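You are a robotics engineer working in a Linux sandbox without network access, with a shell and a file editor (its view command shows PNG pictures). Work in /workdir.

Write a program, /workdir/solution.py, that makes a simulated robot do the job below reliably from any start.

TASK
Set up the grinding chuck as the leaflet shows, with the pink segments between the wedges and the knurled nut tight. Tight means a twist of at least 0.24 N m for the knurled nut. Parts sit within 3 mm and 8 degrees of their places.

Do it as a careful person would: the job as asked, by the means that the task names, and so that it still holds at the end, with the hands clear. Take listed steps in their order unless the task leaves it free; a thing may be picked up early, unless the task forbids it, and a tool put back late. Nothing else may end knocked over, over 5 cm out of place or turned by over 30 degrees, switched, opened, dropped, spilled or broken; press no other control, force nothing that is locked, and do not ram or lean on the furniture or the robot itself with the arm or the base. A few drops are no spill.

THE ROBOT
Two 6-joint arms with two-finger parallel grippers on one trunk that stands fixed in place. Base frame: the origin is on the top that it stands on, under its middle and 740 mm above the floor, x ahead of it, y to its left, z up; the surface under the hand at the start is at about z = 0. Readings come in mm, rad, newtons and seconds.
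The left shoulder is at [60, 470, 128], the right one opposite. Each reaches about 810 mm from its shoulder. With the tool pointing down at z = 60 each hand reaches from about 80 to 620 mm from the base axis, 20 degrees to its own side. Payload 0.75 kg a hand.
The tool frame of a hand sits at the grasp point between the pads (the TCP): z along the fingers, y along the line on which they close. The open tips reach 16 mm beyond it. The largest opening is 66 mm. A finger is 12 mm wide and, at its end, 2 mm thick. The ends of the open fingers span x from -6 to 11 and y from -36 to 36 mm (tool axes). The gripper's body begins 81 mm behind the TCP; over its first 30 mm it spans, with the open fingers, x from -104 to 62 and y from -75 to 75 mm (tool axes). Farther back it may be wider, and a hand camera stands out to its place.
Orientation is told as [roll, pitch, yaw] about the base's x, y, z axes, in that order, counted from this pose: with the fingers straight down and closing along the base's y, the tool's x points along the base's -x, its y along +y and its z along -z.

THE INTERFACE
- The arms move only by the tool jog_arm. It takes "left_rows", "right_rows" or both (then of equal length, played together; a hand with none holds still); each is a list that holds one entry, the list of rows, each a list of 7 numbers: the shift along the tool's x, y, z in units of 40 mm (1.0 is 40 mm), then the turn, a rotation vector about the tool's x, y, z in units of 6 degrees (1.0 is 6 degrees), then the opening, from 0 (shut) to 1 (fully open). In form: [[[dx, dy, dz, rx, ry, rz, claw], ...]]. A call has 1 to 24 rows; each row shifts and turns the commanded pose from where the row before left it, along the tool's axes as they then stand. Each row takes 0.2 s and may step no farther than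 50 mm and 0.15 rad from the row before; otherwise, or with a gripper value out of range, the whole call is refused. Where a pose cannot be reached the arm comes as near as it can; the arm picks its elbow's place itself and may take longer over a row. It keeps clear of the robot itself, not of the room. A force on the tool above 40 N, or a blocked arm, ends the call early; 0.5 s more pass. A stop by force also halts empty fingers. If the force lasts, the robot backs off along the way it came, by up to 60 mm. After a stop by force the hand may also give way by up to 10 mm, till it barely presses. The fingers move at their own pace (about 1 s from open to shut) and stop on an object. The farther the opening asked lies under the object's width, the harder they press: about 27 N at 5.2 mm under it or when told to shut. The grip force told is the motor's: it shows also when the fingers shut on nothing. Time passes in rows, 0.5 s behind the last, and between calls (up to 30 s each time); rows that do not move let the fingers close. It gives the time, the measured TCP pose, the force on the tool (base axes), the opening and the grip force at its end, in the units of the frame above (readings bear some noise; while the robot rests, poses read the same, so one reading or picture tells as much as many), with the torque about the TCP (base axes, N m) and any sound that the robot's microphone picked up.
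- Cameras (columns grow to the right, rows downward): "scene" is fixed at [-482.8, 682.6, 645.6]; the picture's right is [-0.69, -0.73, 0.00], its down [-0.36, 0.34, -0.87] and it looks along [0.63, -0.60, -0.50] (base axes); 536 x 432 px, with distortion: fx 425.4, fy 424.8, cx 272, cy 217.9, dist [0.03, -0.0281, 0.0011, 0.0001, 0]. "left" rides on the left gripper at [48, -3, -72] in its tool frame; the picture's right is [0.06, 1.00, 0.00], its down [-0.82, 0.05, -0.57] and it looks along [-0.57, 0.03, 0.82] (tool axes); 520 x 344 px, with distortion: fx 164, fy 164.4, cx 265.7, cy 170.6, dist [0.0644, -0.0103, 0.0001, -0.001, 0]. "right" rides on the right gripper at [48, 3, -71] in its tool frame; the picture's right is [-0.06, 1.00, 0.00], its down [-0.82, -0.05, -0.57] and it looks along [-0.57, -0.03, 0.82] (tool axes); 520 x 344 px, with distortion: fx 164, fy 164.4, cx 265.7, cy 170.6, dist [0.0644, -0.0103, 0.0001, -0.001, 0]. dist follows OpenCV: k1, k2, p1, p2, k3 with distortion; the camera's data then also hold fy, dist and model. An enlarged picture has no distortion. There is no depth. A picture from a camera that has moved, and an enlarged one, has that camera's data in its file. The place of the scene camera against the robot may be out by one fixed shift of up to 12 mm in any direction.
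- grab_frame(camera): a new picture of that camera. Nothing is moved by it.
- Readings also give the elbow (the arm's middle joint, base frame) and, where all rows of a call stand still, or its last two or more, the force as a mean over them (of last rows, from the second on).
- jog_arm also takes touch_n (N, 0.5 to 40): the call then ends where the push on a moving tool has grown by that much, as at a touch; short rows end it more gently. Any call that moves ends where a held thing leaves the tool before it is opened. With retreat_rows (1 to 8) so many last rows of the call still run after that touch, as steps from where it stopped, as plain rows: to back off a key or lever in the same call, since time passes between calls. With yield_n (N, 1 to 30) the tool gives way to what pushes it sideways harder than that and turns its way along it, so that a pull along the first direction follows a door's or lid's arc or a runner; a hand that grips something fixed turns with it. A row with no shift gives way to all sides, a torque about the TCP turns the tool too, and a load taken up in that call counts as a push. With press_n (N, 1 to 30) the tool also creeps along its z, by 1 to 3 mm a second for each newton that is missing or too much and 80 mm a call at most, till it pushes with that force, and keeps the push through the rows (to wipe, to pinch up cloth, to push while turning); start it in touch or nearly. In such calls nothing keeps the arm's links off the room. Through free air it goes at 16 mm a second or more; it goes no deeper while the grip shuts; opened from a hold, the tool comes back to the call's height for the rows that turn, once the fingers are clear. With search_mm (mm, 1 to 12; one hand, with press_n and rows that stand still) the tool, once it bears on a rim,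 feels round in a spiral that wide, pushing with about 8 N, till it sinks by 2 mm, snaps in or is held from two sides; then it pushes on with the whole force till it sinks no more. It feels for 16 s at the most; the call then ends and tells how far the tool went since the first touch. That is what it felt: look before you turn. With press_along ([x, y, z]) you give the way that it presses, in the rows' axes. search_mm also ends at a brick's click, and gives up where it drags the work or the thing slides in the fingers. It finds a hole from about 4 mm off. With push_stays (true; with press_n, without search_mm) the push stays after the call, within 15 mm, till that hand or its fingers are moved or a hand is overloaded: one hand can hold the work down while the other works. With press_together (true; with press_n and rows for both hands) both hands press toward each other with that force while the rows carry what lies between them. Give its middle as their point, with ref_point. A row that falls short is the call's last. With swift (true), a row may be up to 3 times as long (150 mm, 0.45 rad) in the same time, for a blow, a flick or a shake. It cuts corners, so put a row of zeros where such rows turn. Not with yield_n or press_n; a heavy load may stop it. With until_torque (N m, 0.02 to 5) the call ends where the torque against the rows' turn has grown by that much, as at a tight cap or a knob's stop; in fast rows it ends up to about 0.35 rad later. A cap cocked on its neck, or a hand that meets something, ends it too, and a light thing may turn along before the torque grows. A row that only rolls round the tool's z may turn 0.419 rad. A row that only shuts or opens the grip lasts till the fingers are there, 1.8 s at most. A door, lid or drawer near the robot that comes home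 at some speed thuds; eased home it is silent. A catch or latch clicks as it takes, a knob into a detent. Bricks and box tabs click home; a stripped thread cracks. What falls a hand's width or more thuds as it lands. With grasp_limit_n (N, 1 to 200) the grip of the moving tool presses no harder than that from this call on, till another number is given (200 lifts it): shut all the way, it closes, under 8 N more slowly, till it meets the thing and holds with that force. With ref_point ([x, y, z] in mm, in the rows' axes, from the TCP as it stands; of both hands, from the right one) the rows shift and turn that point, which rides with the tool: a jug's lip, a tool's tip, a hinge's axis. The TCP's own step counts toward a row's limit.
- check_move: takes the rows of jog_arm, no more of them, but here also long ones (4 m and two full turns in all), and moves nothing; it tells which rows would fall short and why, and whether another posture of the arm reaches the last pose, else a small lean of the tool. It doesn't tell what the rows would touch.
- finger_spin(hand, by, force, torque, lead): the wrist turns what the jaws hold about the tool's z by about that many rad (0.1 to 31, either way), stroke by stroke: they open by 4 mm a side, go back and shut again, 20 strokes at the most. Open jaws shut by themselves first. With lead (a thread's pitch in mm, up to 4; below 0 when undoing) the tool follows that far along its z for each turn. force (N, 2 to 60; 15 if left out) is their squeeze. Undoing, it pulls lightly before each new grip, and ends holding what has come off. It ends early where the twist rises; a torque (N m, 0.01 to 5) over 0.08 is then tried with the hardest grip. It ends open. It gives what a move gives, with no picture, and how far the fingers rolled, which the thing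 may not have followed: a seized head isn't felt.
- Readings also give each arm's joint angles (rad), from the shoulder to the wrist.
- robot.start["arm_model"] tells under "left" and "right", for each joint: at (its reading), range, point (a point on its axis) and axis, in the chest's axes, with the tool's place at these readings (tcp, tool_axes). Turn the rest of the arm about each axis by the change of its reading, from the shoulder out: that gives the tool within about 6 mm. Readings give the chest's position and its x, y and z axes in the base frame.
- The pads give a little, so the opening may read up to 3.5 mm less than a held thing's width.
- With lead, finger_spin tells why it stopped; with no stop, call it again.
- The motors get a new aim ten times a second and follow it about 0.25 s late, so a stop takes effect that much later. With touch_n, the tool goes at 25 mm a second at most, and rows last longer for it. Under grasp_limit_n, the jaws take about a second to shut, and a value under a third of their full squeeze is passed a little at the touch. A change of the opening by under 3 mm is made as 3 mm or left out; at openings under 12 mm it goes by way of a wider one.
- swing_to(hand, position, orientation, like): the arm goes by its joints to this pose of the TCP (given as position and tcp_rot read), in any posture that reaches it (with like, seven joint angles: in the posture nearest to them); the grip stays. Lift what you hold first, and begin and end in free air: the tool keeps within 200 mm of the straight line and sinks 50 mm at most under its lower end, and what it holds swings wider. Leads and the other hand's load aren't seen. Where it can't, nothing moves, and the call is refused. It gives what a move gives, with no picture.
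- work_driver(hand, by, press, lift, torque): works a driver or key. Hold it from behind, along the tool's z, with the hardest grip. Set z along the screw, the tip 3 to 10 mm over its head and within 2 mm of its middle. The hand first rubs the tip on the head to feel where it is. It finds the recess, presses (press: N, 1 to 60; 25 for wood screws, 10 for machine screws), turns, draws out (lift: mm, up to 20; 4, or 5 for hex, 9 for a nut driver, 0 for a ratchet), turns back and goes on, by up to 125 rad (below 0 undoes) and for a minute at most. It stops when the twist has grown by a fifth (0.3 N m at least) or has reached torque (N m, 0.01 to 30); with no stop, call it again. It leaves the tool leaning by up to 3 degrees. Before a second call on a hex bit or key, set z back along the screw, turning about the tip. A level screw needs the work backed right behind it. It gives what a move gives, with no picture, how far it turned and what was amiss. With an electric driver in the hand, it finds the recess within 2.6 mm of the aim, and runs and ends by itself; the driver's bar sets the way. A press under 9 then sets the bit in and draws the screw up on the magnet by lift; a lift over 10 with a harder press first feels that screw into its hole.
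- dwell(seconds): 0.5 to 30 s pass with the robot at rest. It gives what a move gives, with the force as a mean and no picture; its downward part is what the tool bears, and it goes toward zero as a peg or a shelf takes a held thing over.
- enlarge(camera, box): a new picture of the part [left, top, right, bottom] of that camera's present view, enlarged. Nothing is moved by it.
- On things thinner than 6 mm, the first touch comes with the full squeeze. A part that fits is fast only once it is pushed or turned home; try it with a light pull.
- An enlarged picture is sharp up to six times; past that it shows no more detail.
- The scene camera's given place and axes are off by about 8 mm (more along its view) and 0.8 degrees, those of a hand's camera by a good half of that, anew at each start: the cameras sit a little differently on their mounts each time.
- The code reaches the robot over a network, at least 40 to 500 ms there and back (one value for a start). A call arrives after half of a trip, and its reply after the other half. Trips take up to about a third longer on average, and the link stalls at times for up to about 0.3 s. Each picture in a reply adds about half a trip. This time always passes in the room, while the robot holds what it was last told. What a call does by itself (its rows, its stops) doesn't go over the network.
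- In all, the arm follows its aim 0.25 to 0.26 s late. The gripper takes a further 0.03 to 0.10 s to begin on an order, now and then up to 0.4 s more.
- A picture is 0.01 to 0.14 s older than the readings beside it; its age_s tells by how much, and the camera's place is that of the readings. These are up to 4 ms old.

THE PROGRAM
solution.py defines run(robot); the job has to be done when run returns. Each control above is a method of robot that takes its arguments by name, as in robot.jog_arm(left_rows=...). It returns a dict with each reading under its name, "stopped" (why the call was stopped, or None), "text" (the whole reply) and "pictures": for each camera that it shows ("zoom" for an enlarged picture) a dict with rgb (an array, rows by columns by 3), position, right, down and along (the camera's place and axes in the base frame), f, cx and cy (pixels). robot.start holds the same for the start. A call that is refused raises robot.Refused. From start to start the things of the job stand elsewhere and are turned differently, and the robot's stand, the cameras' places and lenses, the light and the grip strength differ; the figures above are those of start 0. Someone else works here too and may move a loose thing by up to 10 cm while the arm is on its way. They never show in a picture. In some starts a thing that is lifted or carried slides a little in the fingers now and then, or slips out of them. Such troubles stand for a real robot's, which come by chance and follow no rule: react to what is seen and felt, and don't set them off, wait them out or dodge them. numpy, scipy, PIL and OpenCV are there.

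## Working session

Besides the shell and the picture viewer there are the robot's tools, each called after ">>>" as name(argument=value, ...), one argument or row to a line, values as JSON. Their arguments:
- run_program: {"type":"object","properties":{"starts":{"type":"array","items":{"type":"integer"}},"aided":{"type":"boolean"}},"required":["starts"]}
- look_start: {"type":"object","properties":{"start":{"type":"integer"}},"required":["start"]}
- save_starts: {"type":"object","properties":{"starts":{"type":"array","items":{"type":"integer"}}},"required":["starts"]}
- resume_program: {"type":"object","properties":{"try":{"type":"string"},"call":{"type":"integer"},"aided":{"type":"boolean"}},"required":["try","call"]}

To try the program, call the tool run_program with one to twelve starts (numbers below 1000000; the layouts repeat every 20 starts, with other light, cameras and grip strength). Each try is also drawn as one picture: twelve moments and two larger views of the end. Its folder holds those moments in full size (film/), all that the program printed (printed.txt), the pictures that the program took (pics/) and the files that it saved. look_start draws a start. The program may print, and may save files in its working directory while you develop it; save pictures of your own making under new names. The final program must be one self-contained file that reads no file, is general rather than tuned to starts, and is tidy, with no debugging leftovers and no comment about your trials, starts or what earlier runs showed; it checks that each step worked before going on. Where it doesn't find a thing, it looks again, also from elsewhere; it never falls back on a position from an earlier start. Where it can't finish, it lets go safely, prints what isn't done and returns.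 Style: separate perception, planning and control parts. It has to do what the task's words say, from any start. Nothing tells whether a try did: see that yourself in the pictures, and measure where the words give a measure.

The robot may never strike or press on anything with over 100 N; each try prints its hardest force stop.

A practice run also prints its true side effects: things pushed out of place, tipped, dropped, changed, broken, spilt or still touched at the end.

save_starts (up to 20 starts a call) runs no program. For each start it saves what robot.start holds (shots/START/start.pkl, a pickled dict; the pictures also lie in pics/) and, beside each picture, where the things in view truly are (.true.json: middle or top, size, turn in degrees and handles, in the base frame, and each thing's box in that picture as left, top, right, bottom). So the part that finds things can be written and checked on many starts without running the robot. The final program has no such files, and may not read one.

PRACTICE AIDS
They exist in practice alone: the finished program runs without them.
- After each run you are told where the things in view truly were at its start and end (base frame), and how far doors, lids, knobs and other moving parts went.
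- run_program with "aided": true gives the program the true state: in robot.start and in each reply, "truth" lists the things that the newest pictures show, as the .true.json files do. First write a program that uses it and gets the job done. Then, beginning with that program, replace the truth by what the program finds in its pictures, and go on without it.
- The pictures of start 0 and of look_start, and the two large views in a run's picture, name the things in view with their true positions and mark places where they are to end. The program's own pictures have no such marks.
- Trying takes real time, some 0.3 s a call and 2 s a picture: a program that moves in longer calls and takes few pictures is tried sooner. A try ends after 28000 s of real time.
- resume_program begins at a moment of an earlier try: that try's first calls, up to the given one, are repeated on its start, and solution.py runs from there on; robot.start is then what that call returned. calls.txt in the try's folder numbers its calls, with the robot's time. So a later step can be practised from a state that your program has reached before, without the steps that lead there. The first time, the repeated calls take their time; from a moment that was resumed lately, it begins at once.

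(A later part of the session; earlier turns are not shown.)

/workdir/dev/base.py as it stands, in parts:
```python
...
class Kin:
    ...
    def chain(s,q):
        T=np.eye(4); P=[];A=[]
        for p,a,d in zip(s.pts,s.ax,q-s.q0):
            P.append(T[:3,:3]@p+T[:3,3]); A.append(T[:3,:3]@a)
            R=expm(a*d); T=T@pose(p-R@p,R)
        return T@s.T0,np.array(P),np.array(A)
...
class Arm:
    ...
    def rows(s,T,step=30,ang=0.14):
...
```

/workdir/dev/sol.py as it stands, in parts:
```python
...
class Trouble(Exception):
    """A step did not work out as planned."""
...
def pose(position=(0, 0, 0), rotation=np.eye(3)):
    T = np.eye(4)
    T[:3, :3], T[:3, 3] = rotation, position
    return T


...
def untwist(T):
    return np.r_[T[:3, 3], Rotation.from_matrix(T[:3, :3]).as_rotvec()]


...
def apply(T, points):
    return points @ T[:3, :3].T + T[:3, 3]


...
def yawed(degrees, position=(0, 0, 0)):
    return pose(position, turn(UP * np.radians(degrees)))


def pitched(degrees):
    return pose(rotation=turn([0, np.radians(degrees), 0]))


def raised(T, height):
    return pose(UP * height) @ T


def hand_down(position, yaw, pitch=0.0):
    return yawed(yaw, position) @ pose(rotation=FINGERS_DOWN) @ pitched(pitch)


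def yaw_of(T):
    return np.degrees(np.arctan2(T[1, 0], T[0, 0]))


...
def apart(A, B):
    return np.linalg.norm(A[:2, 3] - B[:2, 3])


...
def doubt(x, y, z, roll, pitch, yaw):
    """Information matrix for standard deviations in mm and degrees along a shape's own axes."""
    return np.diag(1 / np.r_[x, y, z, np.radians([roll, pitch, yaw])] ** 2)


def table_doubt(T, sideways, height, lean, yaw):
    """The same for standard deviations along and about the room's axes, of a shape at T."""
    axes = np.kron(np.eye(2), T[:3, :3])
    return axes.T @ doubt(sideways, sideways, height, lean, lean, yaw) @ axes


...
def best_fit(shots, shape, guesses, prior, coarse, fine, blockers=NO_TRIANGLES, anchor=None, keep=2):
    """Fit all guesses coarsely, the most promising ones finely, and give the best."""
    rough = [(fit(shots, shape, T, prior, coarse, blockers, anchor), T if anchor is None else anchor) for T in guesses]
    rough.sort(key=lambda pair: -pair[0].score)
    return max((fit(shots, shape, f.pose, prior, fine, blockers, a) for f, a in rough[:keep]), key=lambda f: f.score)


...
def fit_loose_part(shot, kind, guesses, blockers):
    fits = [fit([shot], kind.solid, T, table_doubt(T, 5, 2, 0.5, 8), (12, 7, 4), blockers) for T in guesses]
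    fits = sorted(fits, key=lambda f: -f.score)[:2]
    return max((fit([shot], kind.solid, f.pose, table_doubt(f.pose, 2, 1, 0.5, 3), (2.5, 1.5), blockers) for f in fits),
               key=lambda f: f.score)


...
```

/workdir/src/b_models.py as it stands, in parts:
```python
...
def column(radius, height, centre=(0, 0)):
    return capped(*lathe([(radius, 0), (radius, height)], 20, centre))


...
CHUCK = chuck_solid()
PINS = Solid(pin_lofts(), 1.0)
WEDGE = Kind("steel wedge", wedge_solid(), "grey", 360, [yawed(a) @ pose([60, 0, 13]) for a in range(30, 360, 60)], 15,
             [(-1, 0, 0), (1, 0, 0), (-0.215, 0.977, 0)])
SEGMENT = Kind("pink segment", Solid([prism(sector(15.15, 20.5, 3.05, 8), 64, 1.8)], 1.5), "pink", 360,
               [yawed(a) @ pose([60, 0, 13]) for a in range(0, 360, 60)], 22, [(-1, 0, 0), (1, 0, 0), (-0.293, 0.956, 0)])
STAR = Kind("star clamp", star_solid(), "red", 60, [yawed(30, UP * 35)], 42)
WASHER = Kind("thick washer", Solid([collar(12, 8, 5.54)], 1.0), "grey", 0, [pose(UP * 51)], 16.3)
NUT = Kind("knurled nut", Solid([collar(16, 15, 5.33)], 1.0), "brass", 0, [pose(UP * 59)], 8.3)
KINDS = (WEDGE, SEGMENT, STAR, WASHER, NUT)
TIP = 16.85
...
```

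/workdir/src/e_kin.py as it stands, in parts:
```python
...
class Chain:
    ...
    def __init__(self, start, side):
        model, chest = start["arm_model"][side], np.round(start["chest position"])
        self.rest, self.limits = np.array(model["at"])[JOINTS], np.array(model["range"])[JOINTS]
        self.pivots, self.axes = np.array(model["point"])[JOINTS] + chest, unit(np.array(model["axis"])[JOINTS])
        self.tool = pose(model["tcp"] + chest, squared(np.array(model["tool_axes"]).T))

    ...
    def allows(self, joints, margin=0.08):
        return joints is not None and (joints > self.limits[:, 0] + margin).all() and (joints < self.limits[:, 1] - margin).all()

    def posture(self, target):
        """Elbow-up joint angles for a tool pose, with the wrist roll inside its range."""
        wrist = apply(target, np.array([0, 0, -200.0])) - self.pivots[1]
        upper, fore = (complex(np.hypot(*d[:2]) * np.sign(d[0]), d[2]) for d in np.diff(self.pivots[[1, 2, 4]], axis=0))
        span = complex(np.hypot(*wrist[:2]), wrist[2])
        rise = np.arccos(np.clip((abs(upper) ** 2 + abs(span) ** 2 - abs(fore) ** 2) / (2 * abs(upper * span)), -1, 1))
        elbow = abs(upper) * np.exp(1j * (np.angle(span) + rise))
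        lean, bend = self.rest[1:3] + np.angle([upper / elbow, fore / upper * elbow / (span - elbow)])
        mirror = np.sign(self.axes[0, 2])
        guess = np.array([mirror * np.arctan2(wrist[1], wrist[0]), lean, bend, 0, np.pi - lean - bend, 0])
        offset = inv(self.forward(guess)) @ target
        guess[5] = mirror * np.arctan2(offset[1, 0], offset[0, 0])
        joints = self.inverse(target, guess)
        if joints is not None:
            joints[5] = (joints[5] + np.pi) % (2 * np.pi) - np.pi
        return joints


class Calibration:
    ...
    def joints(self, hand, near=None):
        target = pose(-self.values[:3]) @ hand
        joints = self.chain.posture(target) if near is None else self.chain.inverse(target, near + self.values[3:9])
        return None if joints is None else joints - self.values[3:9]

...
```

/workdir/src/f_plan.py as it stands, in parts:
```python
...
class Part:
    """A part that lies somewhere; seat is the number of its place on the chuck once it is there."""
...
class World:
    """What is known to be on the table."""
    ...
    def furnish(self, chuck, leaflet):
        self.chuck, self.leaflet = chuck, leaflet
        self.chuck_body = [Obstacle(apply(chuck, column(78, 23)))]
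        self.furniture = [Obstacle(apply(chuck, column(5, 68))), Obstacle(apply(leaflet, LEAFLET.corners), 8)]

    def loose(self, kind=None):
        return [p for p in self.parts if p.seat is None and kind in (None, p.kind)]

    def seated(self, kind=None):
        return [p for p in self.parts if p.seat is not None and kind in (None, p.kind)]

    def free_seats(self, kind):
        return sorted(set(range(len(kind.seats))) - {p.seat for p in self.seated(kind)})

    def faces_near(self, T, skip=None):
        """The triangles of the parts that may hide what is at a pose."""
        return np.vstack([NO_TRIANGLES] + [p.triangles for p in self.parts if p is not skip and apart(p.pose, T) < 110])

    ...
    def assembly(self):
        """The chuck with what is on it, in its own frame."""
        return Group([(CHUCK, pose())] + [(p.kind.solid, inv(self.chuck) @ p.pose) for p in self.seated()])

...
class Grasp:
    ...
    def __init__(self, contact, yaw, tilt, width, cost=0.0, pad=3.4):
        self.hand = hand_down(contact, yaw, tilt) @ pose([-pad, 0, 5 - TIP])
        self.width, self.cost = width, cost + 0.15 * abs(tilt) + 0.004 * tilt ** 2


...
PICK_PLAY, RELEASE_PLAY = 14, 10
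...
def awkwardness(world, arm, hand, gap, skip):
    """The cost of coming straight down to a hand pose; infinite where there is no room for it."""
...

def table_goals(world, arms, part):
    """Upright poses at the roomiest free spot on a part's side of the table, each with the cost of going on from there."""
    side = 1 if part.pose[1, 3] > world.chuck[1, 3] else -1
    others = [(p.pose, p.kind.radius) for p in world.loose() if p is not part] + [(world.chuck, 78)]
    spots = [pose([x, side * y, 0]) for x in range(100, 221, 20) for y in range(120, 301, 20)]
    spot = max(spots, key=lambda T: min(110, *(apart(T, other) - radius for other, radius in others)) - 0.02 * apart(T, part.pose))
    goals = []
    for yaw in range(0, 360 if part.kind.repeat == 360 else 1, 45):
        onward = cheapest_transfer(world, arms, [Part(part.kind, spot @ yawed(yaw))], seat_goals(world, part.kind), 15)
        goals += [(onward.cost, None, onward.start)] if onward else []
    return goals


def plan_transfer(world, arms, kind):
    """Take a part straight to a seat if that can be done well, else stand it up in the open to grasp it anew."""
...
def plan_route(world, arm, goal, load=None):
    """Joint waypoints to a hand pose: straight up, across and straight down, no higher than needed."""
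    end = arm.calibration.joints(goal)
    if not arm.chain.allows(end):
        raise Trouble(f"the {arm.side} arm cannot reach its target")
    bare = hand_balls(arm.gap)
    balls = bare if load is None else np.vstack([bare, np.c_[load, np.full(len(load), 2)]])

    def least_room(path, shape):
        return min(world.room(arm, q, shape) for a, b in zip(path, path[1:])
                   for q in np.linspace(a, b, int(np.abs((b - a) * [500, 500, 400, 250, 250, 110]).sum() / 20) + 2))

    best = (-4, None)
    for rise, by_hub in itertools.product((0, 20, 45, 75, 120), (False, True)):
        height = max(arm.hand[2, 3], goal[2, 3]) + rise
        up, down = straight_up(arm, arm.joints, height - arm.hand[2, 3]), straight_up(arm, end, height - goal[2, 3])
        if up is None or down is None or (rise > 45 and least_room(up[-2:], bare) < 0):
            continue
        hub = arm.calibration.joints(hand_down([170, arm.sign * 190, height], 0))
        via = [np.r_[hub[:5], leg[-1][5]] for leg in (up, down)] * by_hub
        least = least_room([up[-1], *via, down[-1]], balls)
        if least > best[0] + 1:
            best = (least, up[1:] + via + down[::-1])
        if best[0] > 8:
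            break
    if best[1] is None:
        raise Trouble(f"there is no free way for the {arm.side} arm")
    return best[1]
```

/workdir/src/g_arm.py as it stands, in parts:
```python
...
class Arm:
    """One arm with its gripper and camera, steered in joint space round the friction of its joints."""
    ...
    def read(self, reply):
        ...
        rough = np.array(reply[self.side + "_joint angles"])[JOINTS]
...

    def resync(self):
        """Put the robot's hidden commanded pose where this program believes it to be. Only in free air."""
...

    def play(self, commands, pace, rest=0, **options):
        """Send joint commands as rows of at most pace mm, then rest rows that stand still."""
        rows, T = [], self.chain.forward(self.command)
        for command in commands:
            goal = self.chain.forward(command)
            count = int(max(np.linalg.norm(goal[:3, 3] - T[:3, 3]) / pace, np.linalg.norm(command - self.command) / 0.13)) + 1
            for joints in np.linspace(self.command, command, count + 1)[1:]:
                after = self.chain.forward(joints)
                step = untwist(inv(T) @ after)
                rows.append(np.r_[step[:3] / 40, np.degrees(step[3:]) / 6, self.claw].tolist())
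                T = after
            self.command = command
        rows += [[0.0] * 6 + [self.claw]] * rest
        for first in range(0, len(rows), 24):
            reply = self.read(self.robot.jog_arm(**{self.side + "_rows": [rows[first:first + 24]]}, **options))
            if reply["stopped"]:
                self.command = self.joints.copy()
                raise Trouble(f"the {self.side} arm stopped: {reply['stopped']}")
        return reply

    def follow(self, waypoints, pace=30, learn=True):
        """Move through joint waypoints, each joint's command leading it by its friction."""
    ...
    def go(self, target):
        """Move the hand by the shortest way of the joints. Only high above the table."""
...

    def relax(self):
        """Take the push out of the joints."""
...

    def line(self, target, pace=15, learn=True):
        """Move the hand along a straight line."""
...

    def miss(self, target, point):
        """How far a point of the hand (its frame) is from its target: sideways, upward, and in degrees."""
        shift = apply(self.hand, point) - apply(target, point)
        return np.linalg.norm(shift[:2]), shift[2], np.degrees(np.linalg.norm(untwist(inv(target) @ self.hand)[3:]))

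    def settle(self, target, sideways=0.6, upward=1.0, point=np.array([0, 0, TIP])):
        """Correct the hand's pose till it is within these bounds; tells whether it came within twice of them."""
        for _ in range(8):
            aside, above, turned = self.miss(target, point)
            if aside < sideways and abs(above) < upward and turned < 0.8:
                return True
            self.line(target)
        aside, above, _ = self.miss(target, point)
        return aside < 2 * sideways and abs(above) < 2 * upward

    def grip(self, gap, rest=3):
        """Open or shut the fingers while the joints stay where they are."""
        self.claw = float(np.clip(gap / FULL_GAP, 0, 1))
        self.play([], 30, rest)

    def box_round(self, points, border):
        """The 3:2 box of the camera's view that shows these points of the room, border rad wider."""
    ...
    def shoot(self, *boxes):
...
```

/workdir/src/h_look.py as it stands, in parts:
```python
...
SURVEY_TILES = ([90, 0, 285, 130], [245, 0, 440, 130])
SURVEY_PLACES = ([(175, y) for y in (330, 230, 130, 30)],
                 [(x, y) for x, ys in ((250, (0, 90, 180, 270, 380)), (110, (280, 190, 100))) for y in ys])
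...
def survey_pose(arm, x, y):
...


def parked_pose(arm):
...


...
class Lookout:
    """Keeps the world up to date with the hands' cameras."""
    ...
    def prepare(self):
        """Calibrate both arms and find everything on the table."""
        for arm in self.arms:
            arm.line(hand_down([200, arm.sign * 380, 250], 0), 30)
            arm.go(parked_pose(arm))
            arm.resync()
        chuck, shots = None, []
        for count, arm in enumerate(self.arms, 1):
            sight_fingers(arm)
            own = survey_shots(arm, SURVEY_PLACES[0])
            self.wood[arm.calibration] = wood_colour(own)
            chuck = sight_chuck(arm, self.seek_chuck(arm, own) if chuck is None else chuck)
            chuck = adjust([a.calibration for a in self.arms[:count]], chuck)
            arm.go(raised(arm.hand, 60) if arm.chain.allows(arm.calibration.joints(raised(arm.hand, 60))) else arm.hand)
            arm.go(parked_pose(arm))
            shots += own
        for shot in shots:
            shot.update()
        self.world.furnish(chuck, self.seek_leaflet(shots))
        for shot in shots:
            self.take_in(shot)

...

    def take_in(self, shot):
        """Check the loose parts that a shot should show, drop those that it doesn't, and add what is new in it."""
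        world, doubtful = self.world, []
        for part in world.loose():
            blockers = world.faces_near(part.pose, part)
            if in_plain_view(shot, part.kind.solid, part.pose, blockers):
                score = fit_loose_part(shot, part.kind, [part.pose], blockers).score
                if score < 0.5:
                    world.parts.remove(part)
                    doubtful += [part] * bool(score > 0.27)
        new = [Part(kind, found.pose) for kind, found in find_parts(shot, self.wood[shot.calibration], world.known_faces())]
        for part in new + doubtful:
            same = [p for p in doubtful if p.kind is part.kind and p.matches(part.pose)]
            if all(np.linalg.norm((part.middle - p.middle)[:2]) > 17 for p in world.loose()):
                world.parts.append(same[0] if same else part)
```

```bash
cd /workdir; python3 - <<'E'
s=open('src/b_models.py').read()
s=s.replace("pose([60, 0, 13]) for a in range(30, 360, 60)], 15,","pose([60, 0, 13.7]) for a in range(30, 360, 60)], 14.5,").replace("pose([60, 0, 13]) for a in range(0, 360, 60)]","pose([60, 0, 13.6]) for a in range(0, 360, 60)]")
s=s.replace("[yawed(30, UP * 35)], 42)","[yawed(30, UP * 35.7)], 42)").replace("[pose(UP * 51)], 16.3)","[pose(UP * 51.6)], 16)").replace("[pose(UP * 59)], 8.3)","[pose(UP * 59.4)], 7.3)")
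open('src/b_models.py','w').write(s)

s=open('src/f_plan.py').read()
s=s.replace('''        self.chuck, self.leaflet = chuck, leaflet
''','''        """Put chuck and leaflet in their places; what is on the chuck goes along."""
        self.parts = self.loose() + [Part(p.kind, chuck @ p.kind.seats[p.seat], p.seat) for p in self.seated()]
        self.chuck, self.leaflet = chuck, leaflet
''')
s=s.replace('''    def faces_near(''','''    def missing(self):
        return [kind for kind in KINDS if len(self.loose(kind)) < len(self.free_seats(kind))]

    def faces_near(''')
open('src/f_plan.py','w').write(s)

s=open('src/g_arm.py').read()
s=s.replace('''            reply = self.read(self.robot.jog_arm(**{self.side + "_rows": [rows[first:first + 24]]}, **options))
            if reply["stopped"]:
                self.command = self.joints.copy()
                raise Trouble(f"the {self.side} arm stopped: {reply['stopped']}")
        return reply
''','''            stopped = self.jog(rows[first:first + 24])
            if stopped:
                raise Trouble(f"the {self.side} arm stopped: {stopped}")

    def jog(self, rows, **options):
        """Gives why the rows were stopped, or None. After a stop the robot's command is its measured pose."""
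        stopped = self.read(self.robot.jog_arm(**{self.side + "_rows": [rows]}, **options))["stopped"]
        if stopped:
            self.command = self.joints.copy()
        return stopped

    @property
    def wrist(self):
        """The wrist's roll, clockwise as seen from above."""
        return self.joints[5] * self.chain.mirror

    def roll(self, angle, **options):
        """Turn the wrist alone, clockwise; tells whether it was stopped."""
        count = int(abs(angle) / 0.33) + 1
        self.command = self.command + np.eye(6)[5] * angle * self.chain.mirror
        return bool(self.jog([[0, 0, 0, 0, 0, float(np.degrees(angle / count) / 6), self.claw]] * count, **options))
''').replace("def play(self, commands, pace, rest=0, **options):","def play(self, commands, pace, rest=0):")
s=s.replace("def grip(self, gap, rest=3):","def grip(self, gap):").replace("self.play([], 30, rest)","self.play([], 30, 2)")
open('src/g_arm.py','w').write(s)

s=open('src/e_kin.py').read()
s=s.replace("        mirror = np.sign(self.axes[0, 2])\n","").replace("[mirror * np","[self.mirror * np").replace("= mirror * np","= self.mirror * np")
s=s.replace('''        self.tool = pose(model''','''        self.mirror = np.sign(self.axes[0, 2])
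        self.tool = pose(model''')
open('src/e_kin.py','w').write(s)

s=open('src/h_look.py').read()
s=s.replace('''    def take_in(self, shot):''','''    def travel(self, arm, goal, load=None):
        """Take a hand to a pose, round everything that is known, after parking the other one."""
        for other in self.arms:
            if other is not arm and apart(other.hand, parked_pose(other)) > 40:
                other.follow(plan_route(self.world, other, parked_pose(other)))
        arm.follow(plan_route(self.world, arm, goal, load))

    def search(self, near):
        """Look for missing parts from more and more places, beginning near a pose."""
        for places in SURVEY_PLACES:
            views = [(arm, survey_pose(arm, *place)) for arm in self.arms for place in places]
            for arm, view in sorted(views, key=lambda entry: apart(entry[1], near)):
                if self.world.missing() and arm.chain.allows(arm.calibration.joints(view)):
                    self.travel(arm, view)
                    self.take_in(arm.shoot(*SURVEY_TILES))

    def see_chuck(self, shot, blockers):
        """The chuck's pose as an arm has to take it in its present posture; the world follows if it has shifted."""
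        world = self.world
        found = fit([shot], world.assembly(), world.chuck, doubt(1.5, 1.5, 1.5, 0.3, 0.3, 0.5), (10, 5, 3, 2), blockers)
        if found.score < 0.33:
            raise Trouble("the chuck is not where it was")
        if apart(found.pose, world.chuck) > 2 or abs(yaw_of(inv(world.chuck) @ found.pose)) > 1.2:
            world.furnish(yawed(yaw_of(found.pose), [*found.pose[:2, 3], 0]), world.leaflet)
        return found.pose

    def take_in(self, shot):''')
s=s.replace('''            arm.go(raised(arm.hand, 60) if arm.chain.allows(arm.calibration.joints(raised(arm.hand, 60))) else arm.hand)
''','')
open('src/h_look.py','w').write(s)
E
cat > src/i_hand.py <<'E'


# --------------------------------------------------------------------- control: handling parts

TIGHT = 0.24
WRIST_RANGE = 2.85


class Handler:
    """Carries out one transfer. held is the part's pose in the hand's frame while the fingers are shut on it."""

    def __init__(self, lookout, transfer):
        self.lookout, self.world = lookout, lookout.world
        self.arm, self.part, self.kind, self.grasp = transfer.arm, transfer.part, transfer.part.kind, transfer.grasp
        self.start, self.seat, self.held = transfer.start, transfer.seat, None
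        self.goal = transfer.goal if self.seat is None else inv(self.world.chuck) @ transfer.goal

    # Seeing

    def close_box(self, T):
        return self.arm.box_round(apply(T, self.kind.solid.corners), 0.07)

    def chuck_box(self):
        return self.arm.box_round(apply(self.world.chuck, CHUCK.corners), 0.03)

    def see_part(self, shot, T):
        """The pose of the part that is to be picked, fitted from one near it."""
        found = fit_loose_part(shot, self.kind, [T], self.world.faces_near(T, self.part))
        if self.part not in self.world.parts or found.score < 0.3:
            self.world.forget(self.part)
            raise Trouble(f"the {self.kind.name} is not where it was")
        if np.isinf(awkwardness(self.world, self.arm, found.pose @ self.grasp.hand, self.grasp.width + PICK_PLAY - 5, self.part)):
            self.world.forget(self.part)
            self.world.parts.append(Part(self.kind, found.pose))
            raise Trouble(f"there is less room round the {self.kind.name} than it seemed")
        return found.pose

    def see_held(self, shot):
        """Find how the part sits between the fingers, where it may have slid or turned."""
        T, axes = shot.hand @ self.held, np.kron(np.eye(2), self.held[:3, :3])
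        prior, blockers = axes.T @ doubt(4, 0.7, 4, 1.5, 6, 2) @ axes, self.world.faces_near(T)
        found = fit([shot], self.kind.solid, T, prior, (20, 10, 5, 2), blockers)
        if found.score < 0.6:
            pad = pose([3, 0, TIP - 5])
            guesses = [shot.hand @ pad @ pose([x, 0, z]) @ pitched(a) @ inv(pad) @ self.held
                       for x, z in ((0, 0), (0, 5), (0, 10), (5, 3), (-5, 3)) for a in (0, -12, 12, -25, 25)]
            found = max(found, best_fit([shot], self.kind.solid, guesses, prior, (20, 10), (5, 2), blockers), key=lambda f: f.score)
        if found.score < 0.3 or not self.holding():
            raise Trouble(f"the {self.kind.name} is not between the fingers as it should be")
        self.held = inv(shot.hand) @ found.pose

    def holding(self):
        return self.arm.claw == 0 and -5 < self.arm.gap - self.grasp.width < 3

    def aim(self):
        """Look at the held part and its goal; gives the hand pose that puts it there."""
        shot = self.arm.shoot(self.close_box(self.arm.hand @ self.held), *[self.chuck_box()] * (self.seat is not None))
        self.see_held(shot)
        frame = pose() if self.seat is None else self.lookout.see_chuck(shot, apply(shot.hand @ self.held, self.kind.solid.triangles))
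        return frame @ self.goal @ inv(self.held)

    def see_released(self, T):
        """Fit the part near a pose in the chuck's frame; gives its pose in that frame, or None if it isn't there."""
        shot = self.arm.shoot(self.close_box(self.world.chuck @ T), self.chuck_box())
        chuck = self.lookout.see_chuck(shot, apply(self.world.chuck @ T, self.kind.solid.triangles))
        blockers, prior = apply(chuck, self.world.assembly().triangles), table_doubt(chuck @ T, 3, 4, 4, 4)
        found = fit([shot], self.kind.solid, chuck @ T, prior, (15, 8, 4, 2), blockers)
        if found.score < 0.55:
            guesses = [raised(chuck @ T, z) for z in np.arange(4, self.kind.entry + 4, 4)]
            found = max(found, best_fit([shot], self.kind.solid, guesses, prior, (25, 12), (6, 2), blockers), key=lambda f: f.score)
        return inv(chuck) @ found.pose if found.score > 0.33 else None

    # Picking

    def pick(self):
        arm, T = self.arm, self.start
        hand = T @ self.grasp.hand
        arm.grip(self.grasp.width + PICK_PLAY)
        self.lookout.travel(arm, raised(hand, max(45, 100 - hand[2, 3])))
        shot = arm.shoot(self.close_box(T), arm.box_round(column(90, 1, T[:2, 3]).reshape(-1, 3), 0))
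        self.lookout.take_in(shot)
        T = self.see_part(shot, T)
        hand = T @ self.grasp.hand
        arm.line(raised(hand, apply(T, self.kind.solid.corners)[:, 2].max() + 12 - apply(hand, UP * TIP)[2]))
        T = self.see_part(arm.shoot(self.close_box(T)), T)
        hand = T @ self.grasp.hand
        arm.settle(raised(hand, arm.miss(hand)[1]), 1.5, 4)
        arm.line(raised(hand, 5), 10)
        arm.line(hand, 10)
        self.world.forget(self.part)
        if not arm.settle(hand, 1.1, 1.2):
            raise Trouble(f"the fingers do not get round the {self.kind.name}")
        arm.relax()
        arm.grip(0)
        if not self.holding():
            raise Trouble(f"the fingers did not shut on the {self.kind.name}")
        self.held = pose([0, -apply(inv(arm.hand) @ T, self.grasp.contact)[1], 0]) @ inv(arm.hand) @ T
        arm.line(raised(arm.hand, 20), 10)
        self.see_held(arm.shoot(self.close_box(arm.hand @ self.held)))

    # Placing

    def carry(self, height):
        """Bring the part to this height above its goal; gives the hand pose for the goal itself."""
        arm = self.arm
        target = (pose() if self.seat is None else self.world.chuck) @ self.goal @ inv(self.held)
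        self.lookout.travel(arm, raised(target, height), apply(self.held, self.kind.solid.points[::4]))
        return self.line_up(height)

    def line_up(self, height):
        bounds = (2.5, 4, 2.5) if self.seat is None else (0.9, 3, 1.0)
        for _ in range(4):
            target = self.aim()
            if np.all(np.abs(self.arm.miss(raised(target, height), self.held[:3, 3])) < bounds):
                return target
            self.arm.settle(raised(target, height), 0.6 * bounds[0], 2, self.held[:3, 3])
        return target

    def lower(self, target, overshoot):
        """Go straight down in short steps till the part is there or is held up."""
        height = self.arm.miss(target, self.held[:3, 3])[1]
        for goal in np.linspace(height, -overshoot, int((height + overshoot) / 5.5) + 2)[1:]:
            self.arm.line(raised(target, goal), 8, learn=False)
            if self.arm.miss(target, self.held[:3, 3])[1] > goal + 6:
                break

    def let_go(self):
        self.arm.relax()
        self.arm.grip(self.arm.gap + RELEASE_PLAY)
        self.held = None
        self.arm.line(raised(self.arm.hand, 45), 12)

    def stand_on_table(self):
        self.lower(self.carry(12), 1.5)
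        self.let_go()
        self.world.parts.append(Part(self.kind, self.goal))

    def insert(self):
        """Lower the part into its seat, or the nut onto the stud, lifting and aiming anew where it catches."""
        hover, rest = self.kind.entry + 9, self.kind.entry * (self.kind is NUT)
        target = self.carry(hover)
        for _ in range(4):
            self.lower(raised(target, rest), 2)
            aside, above, _ = self.arm.miss(self.aim(), self.held[:3, 3])
            if aside < 2 and above < rest + (0.9 if self.kind is NUT else 4):
                return
            self.arm.line(raised(self.arm.hand, hover - above), 10)
            target = self.line_up(hover)
        raise Trouble(f"the {self.kind.name} does not go into its place")

    def check_seat(self):
        T = self.see_released(self.goal)
        if T is None:
            raise Trouble(f"the {self.kind.name} is not to be seen in its place")
        error = untwist(inv(self.goal) @ T)
        if np.linalg.norm(error[:3]) > 2.4 or np.linalg.norm(error[3:]) > np.radians(6):
            self.world.parts.append(Part(self.kind, self.world.chuck @ T))
            raise Trouble(f"the {self.kind.name} does not sit right")
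        self.world.parts.append(Part(self.kind, self.world.chuck @ self.kind.seats[self.seat], self.seat))

    # The nut

    def start_thread(self):
        """Turn the held nut back and then a whole stroke on, till it is seen to sink along the stud."""
        for _ in range(4):
            self.arm.roll(-WRIST_RANGE - self.arm.wrist)
            self.arm.roll(WRIST_RANGE - self.arm.wrist, until_torque=0.15)
            if self.arm.miss(self.aim(), self.held[:3, 3])[1] < NUT.entry - 0.6:
                return
            self.arm.line(raised(self.arm.hand, -2), 8, learn=False)
        raise Trouble("the nut does not take the thread")

    def regrip(self):
        """Open, turn back, and centre the open fingers on the nut; gives the nut's height above its seat."""
        arm, T = self.arm, inv(self.world.chuck) @ self.arm.hand @ self.held
        arm.grip(self.grasp.width + RELEASE_PLAY)
        arm.roll(-WRIST_RANGE - arm.wrist)
        shot = arm.shoot(self.close_box(self.world.chuck @ T))
        found = fit([shot], NUT.solid, self.world.chuck @ pose(UP * T[2, 3]), doubt(2, 2, 3, 0.5, 0.5, 1), (15, 8, 4, 2))
        if found.score < 0.35:
            raise Trouble("the nut has left the stud")
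        centred = hand_down(found.pose[:3, 3] + UP * self.grasp.hand[2, 3], yaw_of(arm.hand) + 180)
        arm.settle(centred, 0.7, 2.0)
        arm.relax()
        self.held = inv(arm.hand) @ found.pose
        return found.pose[2, 3] - self.goal[2, 3]

    def creep(self, steps):
        """Turn on in small steps and give the twist that is read after each."""
        for _ in range(steps):
            if self.arm.roll(0.08):
                raise Trouble("the hand was stopped while it turned the nut")
            yield self.arm.twist

    def tighten(self):
        """Turn slowly till the nut resists well beyond tight; gives the greatest steady twist, less the wrist's friction."""
        friction = np.mean(list(self.creep(4)))
        self.arm.grip(0)
        readings, best = [], 0.0
        for reading in self.creep(40):
            readings.append(reading - friction)
            best = max(best, np.sum(readings[-3:]) / 3)
            if best > 1.5 * TIGHT:
                break
        return best

    def screw_down(self):
        self.start_thread()
        snug, twist_reached = False, 0.0
        for _ in range(16):
            height = self.regrip()
            if snug and height < 1.5:
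                twist_reached = max(twist_reached, self.tighten())
                if twist_reached > 1.25 * TIGHT:
                    break
            else:
                self.arm.grip(0)
                snug = self.arm.roll(WRIST_RANGE - self.arm.wrist, until_torque=0.15) or height < 0
        self.arm.grip(self.grasp.width + RELEASE_PLAY)
        if twist_reached < 1.1 * TIGHT:
            print(f"Not done: the nut took a twist of only {twist_reached:.2f} N m.")

    # The whole transfer

    def carry_out(self):
        self.pick()
        if self.seat is None:
            return self.stand_on_table()
        self.insert()
        if self.kind is NUT:
            self.screw_down()
        self.let_go()
        self.check_seat()

    def recover(self):
        """After trouble: stand a part that is still held on the table, and get the open hand into free air."""
        arm = self.arm
        if self.held is not None and self.holding():
            arm.line(raised(arm.hand, 25), 10)
            self.seat, self.goal = None, free_spot(self.world, arm.hand @ self.held, None) @ yawed(yaw_of(arm.hand @ self.held))
            self.stand_on_table()
        else:
            arm.grip(max(arm.gap, self.grasp.width + RELEASE_PLAY))
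            arm.line(raised(arm.hand, np.clip(120 - arm.hand[2, 3], 15, 70)), 12)
        arm.resync()


# ------------------------------------------------------------------------------------- the job

def install(lookout, kind):
    """Bring all parts of one kind onto the chuck."""
    world, near = lookout.world, lookout.world.chuck
    for _ in range(2 * len(kind.seats) + 8):
        if not world.free_seats(kind):
            return
        if kind in world.missing() or near is not None:
            lookout.search(world.chuck if near is None else near)
        if not world.loose(kind):
            raise Trouble(f"a {kind.name} is nowhere to be seen")
        handler, near = Handler(lookout, plan_transfer(world, lookout.arms, kind)), None
        try:
            handler.carry_out()
        except Trouble as trouble:
            print(f"Trying again: {trouble}.")
            near = handler.arm.hand
            handler.recover()
    if world.free_seats(kind):
        raise Trouble(f"too many tries with the {kind.name} failed")


def run(robot):
    world = World()
    lookout = Lookout([Arm(robot, side) for side in ("right", "left")], world)
    try:
        lookout.prepare()
        for kind in KINDS:
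            install(lookout, kind)
    except (Trouble, robot.Refused) as trouble:
        print(f"Giving up: {trouble}.")
    for kind in KINDS:
        if world.free_seats(kind):
            print(f"Not done: {len(world.free_seats(kind))} x {kind.name}.")
    for arm in lookout.arms:
        arm.follow(plan_route(world, arm, parked_pose(arm)))
E
python3 - <<'E'
s=open('/workdir/src/f_plan.py').read()
s=s.replace('''    def free_seats(self''','''    def forget(self, part):
        self.parts = [p for p in self.parts if p is not part]

    def free_seats(self''')
s=s.replace('''        self.hand = hand_down(contact, yaw, tilt) @ pose([-pad, 0, 5 - TIP])
''','''        self.contact, self.hand = np.array(contact), hand_down(contact, yaw, tilt) @ pose([-pad, 0, 5 - TIP])
''')
a=s.index("def table_goals"); b=s.index("    goals = []\n")
s=s[:a]+'''def free_spot(world, near, skip):
    """The roomiest place on the table on the same side of the chuck as a pose."""
    side = 1 if near[1, 3] > world.chuck[1, 3] else -1
    others = [(p.pose, p.kind.radius) for p in world.loose() if p is not skip] + [(world.chuck, 78)]
    spots = [pose([x, side * y, 0]) for x in range(100, 221, 20) for y in range(120, 301, 20)]
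    return max(spots, key=lambda T: min(110, *(apart(T, other) - radius for other, radius in others)) - 0.02 * apart(T, near))


def table_goals(world, arms, part):
    """Upright poses at a free spot, each with the cost of going on to a seat from there."""
    spot, goals = free_spot(world, part.pose, part), []
'''+s[b+len("    goals = []\n"):]
s=s.replace('''    for rise, by_hub in itertools.product((0, 20, 45, 75, 120), (False, True)):
        height = max(arm.hand[2, 3], goal[2, 3]) + rise
''','''    for rise, by_hub in itertools.product((0, 20, 45, 75, 120), (False, True)):
        height = max(arm.hand[2, 3], goal[2, 3]) + rise
''')
open('/workdir/src/f_plan.py','w').write(s)
s=open('/workdir/src/g_arm.py').read()
s=s.replace("def miss(self, target, point):","def miss(self, target, point=UP * TIP):").replace("point=np.array([0, 0, TIP])","point=UP * TIP")
open('/workdir/src/g_arm.py','w').write(s)
E
```

```text
(no output)
```

```bash
cd /workdir; ls; wc -l src/*.py; ls dev; cat dev/build.py; cat solution.py
```

```text
dev
mont.py
pics
runs
shots
solution.py
src
start0
v
   87 src/a_geometry.py
  200 src/b_models.py
  176 src/c_fit.py
  194 src/d_find.py
  121 src/e_kin.py
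  263 src/f_plan.py
  178 src/g_arm.py
  153 src/h_look.py
  284 src/i_hand.py
 1656 total
__pycache__
an1.py
an2.py
an3.py
an4.py
an5.py
ba.py
base.py
build.py
cal_004_start0.pkl
cal_004_start3.pkl
cal_1.pkl
cal_22.pkl
cal_25.pkl
cal_26.pkl
cal_27.pkl
cal_29.pkl
cal_3.pkl
cal_30.pkl
cal_34.pkl
cal_35.pkl
cal_37.pkl
cal_38.pkl
lay.py
load.py
load2.py
nut56.pkl
prep_011_start40.pkl
prep_011_start42.pkl
prep_011_start44.pkl
prep_011_start48.pkl
prep_011_start51.pkl
prep_011_start57.pkl
rec.py
sol.py
t1.py
t2.py
t3.py
t4.py
t5.py
t6.py
t7.py
t8.py
t9.py
u1.py
u10.py
u2.py
u3.py
u4.py
u5.py
u6.py
u7.py
u8.py
u9.py
vis.py
x1.py
x2.py
x3.py
x4.py
import glob,os
def build(out='/workdir/dev/sol.py'):
    s=''.join(open(f).read() for f in sorted(glob.glob('/workdir/src/*.py')))
    if os.path.exists(out) and open(out).read()==s: return
    t=out+str(os.getpid()); open(t,'w').write(s); os.replace(t,out)
if __name__=='__main__': build()
import sys; sys.path.insert(0,'/workdir/dev')
import rec, x4
def run(robot):
    r=rec.Recorder(robot)
    try: x4.run(r)
    finally: r.save()
```

```bash
cd /workdir; cat src/a_geometry.py src/b_models.py
```

```text
"""Set up the grinding chuck: six wedges, six segments, star clamp, washer and knurled nut.

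Lengths are in mm and poses are 4x4 matrices in the base frame unless a name says otherwise.
The arms read their pose badly, so each one is first calibrated against the chuck with its own
camera. Every grasp and insertion is then aimed from a close picture and checked afterwards.
"""
import itertools

import cv2
import numpy as np
from scipy.ndimage import gaussian_filter1d
from scipy.spatial import ConvexHull
from scipy.spatial.transform import Rotation


class Trouble(Exception):
    """A step did not work out as planned."""


# ------------------------------------------------------------------------------------ geometry

FINGERS_DOWN = np.diag([-1.0, 1.0, -1.0])
UP = np.array([0.0, 0.0, 1.0])
NO_TRIANGLES = np.zeros((0, 3, 3))


def pose(position=(0, 0, 0), rotation=np.eye(3)):
    T = np.eye(4)
    T[:3, :3], T[:3, 3] = rotation, position
    return T


def turn(vector):
    return cv2.Rodrigues(np.asarray(vector, float))[0]


def twist(d):
    return pose(d[:3], turn(d[3:]))


def untwist(T):
    return np.r_[T[:3, 3], Rotation.from_matrix(T[:3, :3]).as_rotvec()]


def inv(T):
    return pose(-T[:3, :3].T @ T[:3, 3], T[:3, :3].T)


def apply(T, points):
    return points @ T[:3, :3].T + T[:3, 3]


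def unit(v):
    return v / np.maximum(np.linalg.norm(v, axis=-1, keepdims=True), 1e-9)


def squared(matrix):
    u, _, vt = np.linalg.svd(matrix)
    return u @ vt


def yawed(degrees, position=(0, 0, 0)):
    return pose(position, turn(UP * np.radians(degrees)))


def pitched(degrees):
    return pose(rotation=turn([0, np.radians(degrees), 0]))


def raised(T, height):
    return pose(UP * height) @ T


def hand_down(position, yaw, pitch=0.0):
    return yawed(yaw, position) @ pose(rotation=FINGERS_DOWN) @ pitched(pitch)


def yaw_of(T):
    return np.degrees(np.arctan2(T[1, 0], T[0, 0]))


def lean_of(T):
    return np.degrees(np.arccos(min(1.0, abs(T[2, 2]))))


def apart(A, B):
    return np.linalg.norm(A[:2, 3] - B[:2, 3])


# -------------------------------------------------------------------------------------- models
# A loft is a stack of equally long rings of points; neighbouring rings span a band of faces.

def level(outline, z):
    return np.c_[outline, np.full(len(outline), z)]


def lathe(profile, sides=32, centre=(0, 0)):
    angles = np.arange(sides) * 2 * np.pi / sides
    circle = np.c_[np.cos(angles), np.sin(angles)]
    return np.array([level(circle * r + centre, z) for r, z in profile])


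def capped(*rings):
    return np.array([rings[0] * 0 + rings[0].mean(0), *rings, rings[-1] * 0 + rings[-1].mean(0)])


def column(radius, height, centre=(0, 0)):
    return capped(*lathe([(radius, 0), (radius, height)], 20, centre))


def prism(outline, height, chamfer=0.0):
    if not chamfer:
        return capped(level(outline, 0), level(outline, height))
    along = unit(np.roll(outline, -1, 0) - outline)
    inward = np.c_[-along[:, 1], along[:, 0]]
    before = np.roll(inward, 1, 0)
    inner = outline + chamfer * (inward + before) / (1 + (inward * before).sum(1))[:, None]
    return capped(level(inner, 0), level(outline, chamfer), level(outline, height - chamfer), level(inner, height))


def rectangle(x0, x1, y0, y1):
    return np.array([[x0, y0], [x1, y0], [x1, y1], [x0, y1]], float)


def sector(inner_half, outer_half, sag, facets):
    y = np.linspace(-outer_half, outer_half, facets + 1)
    return np.vstack([[-10.5, -inner_half], np.c_[10 - sag * (y / outer_half) ** 2, y], [-10.5, inner_half]])


def collar(radius, height, bore):
    return lathe([(bore, height / 2), (bore, 1), (bore + 1, 0), (radius - 0.6, 0), (radius, 0.6),
                  (radius, height - 0.6), (radius - 0.6, height), (bore + 1, height), (bore, height - 1),
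                  (bore, height / 2)])


class Outline:
    """Points strung along lines, to be matched with edges in pictures."""

    def __init__(self, starts, ends, step):
        length = np.linalg.norm(ends - starts, axis=1)
        count = np.maximum(1, np.round(length / step)).astype(int)
        self.line = np.repeat(np.arange(len(count)), count)
        share = np.concatenate([(np.arange(c) + 0.5) / c for c in count])[:, None]
        self.points = starts[self.line] * (1 - share) + ends[self.line] * share
        self.tangent = unit(ends - starts)[self.line]
        self.weight = np.minimum(1, length / count / step)[self.line]
        self.triangles = NO_TRIANGLES

    def facing(self, eye):
        return np.arange(len(self.points))


class Solid(Outline):
    """Lofts whose creases and silhouettes show as edges; decals add edges but hide nothing."""

    def __init__(self, lofts, step, decals=()):
        triangles, edges = [], []
        for index, loft in enumerate([*lofts, *decals]):
            after = np.roll(loft, -1, 1)
            normal = unit(np.cross(after[1:] - loft[:-1], loft[1:] - after[:-1]))
            if index < len(lofts):
                triangles += [np.stack(corners, 2).reshape(-1, 3, 3) for corners in
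                              ((loft[:-1], after[:-1], after[1:]), (loft[:-1], after[1:], loft[1:]))]
            edges += [np.stack(edge, 2).reshape(-1, 4, 3) for edge in
                      ((loft[1:-1], after[1:-1], normal[:-1], normal[1:]),
                       (loft[:-1], loft[1:], normal, np.roll(normal, 1, 1)))]
        edges = np.vstack(edges)
        bend = (edges[:, 2] * edges[:, 3]).sum(1)
        real = (np.linalg.norm(edges[:, 1] - edges[:, 0], axis=1) > 0.2) & (bend < 0.9999)
        super().__init__(edges[real, 0], edges[real, 1], step)
        self.normals, self.sharp = edges[real, 2:][self.line], bend[real][self.line] < 0.85
        triangles = np.vstack(triangles)
        area = np.linalg.norm(np.cross(*(triangles[:, 1:] - triangles[:, :1]).swapaxes(0, 1)), axis=1)
        self.triangles = triangles[area > 1e-6]
        self.corners = np.unique(self.triangles.reshape(-1, 3).round(3), axis=0)

    def facing(self, eye):
        a, b = (((eye - self.points)[:, None] * self.normals).sum(2) > 0).T
        return np.flatnonzero((a ^ b) | (a & self.sharp))


class Group(Solid):
    """Several (solid, pose) pairs as one shape."""

    def __init__(self, members):
        for name in ("points", "triangles"):
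            setattr(self, name, np.concatenate([apply(T, getattr(solid, name)) for solid, T in members]))
        for name in ("tangent", "normals"):
            setattr(self, name, np.concatenate([getattr(solid, name) @ T[:3, :3].T for solid, T in members]))
        for name in ("weight", "sharp"):
            setattr(self, name, np.concatenate([getattr(solid, name) for solid, _ in members]))


def pin_lofts():
    return [lathe([(3.05, 13), (3.05, 26.3), (2.15, 28), (0, 28)], 16, apply(yawed(a), np.array([60, 0, 0]))[:2])
            for a in range(30, 360, 60)]


def chuck_solid():
    body = lathe([(0, 0), (78, 0), (78, 22.4), (77.4, 23), (72, 23), (70.5, 21.5), (70.5, 13), (48.5, 13),
                  (48.5, 21.5), (47, 23), (0, 23)], 48)
    return Solid([body, lathe([(4.9, 23), (4.9, 65.4), (4.05, 67.3), (0, 67.3)], 16), *pin_lofts()], 2.5)


def star_solid():
    root = np.arcsin(8.05 / 32)
    web = np.linspace(root, np.pi / 3 - root, 5)
    arm = level(np.vstack([[[62, -8.05], [66, -4.05], [66, 4.05], [62, 8.05]], 32 * np.c_[np.cos(web), np.sin(web)]]), 0)
    plate = np.vstack([apply(yawed(a), arm)[:, :2] for a in range(0, 360, 60)])
    hub = lathe([(16, 4), (15, 4), (15, 15.4), (14.4, 16), (6.5, 16), (5.5, 15), (5.5, 4)])
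    return Solid([prism(plate, 4), hub], 2.0)


def wedge_solid():
    mouth = [(5.55, 22), (4.55, 22), (3.33, 20.8), (3.33, 20.7)]
    return Solid([prism(sector(10.85, 15, 1.62, 6), 22, 1.2)], 1.0,
                 [lathe(mouth, 20), lathe([(r, 22 - z) for r, z in mouth[::-1]], 20)])


def finger_outline(gap):
    """Silhouette of both fingertips in the hand's frame."""
    tip = np.array([[-9.44, 2.2, -5.15], [-1.65, 0, 16.85], [8.45, 0, 16.85], [8.45, 1.58, 16.85], [12.76, 11.68, -5.15]])
    both = [(tip + [0, gap / 2, 0]) * [1, side, 1] for side in (1, -1)]
    return Outline(np.vstack([t[:-1] for t in both]), np.vstack([t[1:] for t in both]), 0.7)


def finger_triangles(gap):
    """A hull round the fingers and their rail, in the hand's frame: what they hide from the camera."""
    lofts = [capped(level(rectangle(-30, 22, -80, 80), -100), level(rectangle(-30, 22, -80, 80), -60))]
    for side in (1, -1):
        for base, end in (((-30, 25, -0.5, 38), (-3.5, 9.5, -0.5, 3, 17.7)), ((-22, 37, 2, 33), (-22, 31, 2, 31, -37))):
            rings = [level((rectangle(*box[:4]) + [0, gap / 2])[::side] * [1, side], z) for box, z in ((base, -62), (end, end[4]))]
            lofts.append(capped(*rings))
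    return Solid(lofts, 100).triangles


def resting(solid, down):
    """The pose of a part that lies at the origin with this direction of its own downward."""
    rotation = Rotation.align_vectors([-UP], [down])[0].as_matrix()
    corners = solid.corners @ rotation.T
    middle = rotation @ (UP * solid.corners[:, 2].max() / 2)
    return pose([-middle[0], -middle[1], -corners[:, 2].min()], rotation)


class Kind:
    """A sort of part, standing on its own z = 0.

    repeat is the turn in degrees after which it looks the same, seats are its places in the chuck's
    frame, and entry is how far above its seat it first comes between its guides.
    """

    def __init__(self, name, solid, colour, repeat, seats, entry, other_faces=()):
        self.name, self.solid, self.colour, self.repeat = name, solid, colour, repeat
        self.seats, self.entry = seats, entry
        self.height = solid.corners[:, 2].max()
        self.radius = np.linalg.norm(solid.corners[:, :2], axis=1).max()
        self.middle = UP * self.height / 2
        self.flip = pose(2 * self.middle, np.diag([1.0, -1, -1]))
        self.standing = [yawed(a) for a in range(0, max(repeat, 1), 15)]
        self.fallen = [yawed(a) @ resting(solid, face) for face in other_faces for a in range(0, 360, 15)]


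# Colours are offsets from the table's wood in a picture's two chroma tones.
COLOURS = {"wood": (0, 0), "grey": (-0.39, 0.05), "pink": (-0.05, 0.27), "red": (0.53, 0.51), "brass": (0.9, -0.42)}
CHUCK = chuck_solid()
PINS = Solid(pin_lofts(), 1.0)
WEDGE = Kind("steel wedge", wedge_solid(), "grey", 360, [yawed(a) @ pose([60, 0, 13.7]) for a in range(30, 360, 60)], 14.5,
             [(-1, 0, 0), (1, 0, 0), (-0.215, 0.977, 0)])
SEGMENT = Kind("pink segment", Solid([prism(sector(15.15, 20.5, 3.05, 8), 64, 1.8)], 1.5), "pink", 360,
               [yawed(a) @ pose([60, 0, 13.6]) for a in range(0, 360, 60)], 22, [(-1, 0, 0), (1, 0, 0), (-0.293, 0.956, 0)])
STAR = Kind("star clamp", star_solid(), "red", 60, [yawed(30, UP * 35.7)], 42)
WASHER = Kind("thick washer", Solid([collar(12, 8, 5.54)], 1.0), "grey", 0, [pose(UP * 51.6)], 16)
NUT = Kind("knurled nut", Solid([collar(16, 15, 5.33)], 1.0), "brass", 0, [pose(UP * 59.4)], 7.3)
KINDS = (WEDGE, SEGMENT, STAR, WASHER, NUT)
TIP = 16.85

# The edge of the table behind the robot; the robot's own post and the feet of its arms, as the room that they take.
TABLE_EDGE = -48
FEET = [(60, 470), (60, -470)]
ROBOT_LOFTS = [capped(*lathe([(20, 80), (20, 500)], 12) + np.array([4, -154])[:, None, None] * [1, 0, 0]),
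               column(50, 54), column(32, 92), *(column(r, h, foot) for foot in FEET for r, h in ((108, 90), (49, 144)))]
ROBOT_FACES = Solid(ROBOT_LOFTS, 100).triangles

# The leaflet is a folded card; its frame lies in the middle of its front edge, x pointing away from the reader.
LEAFLET_SECTION = np.array([[0, 0], [193, 0], [134, 265.0]])
LEAFLET_HALF = 210
LEAFLET = Solid([capped(*(np.insert(LEAFLET_SECTION, 1, y, axis=1) for y in (LEAFLET_HALF, -LEAFLET_HALF)))], 6)
```

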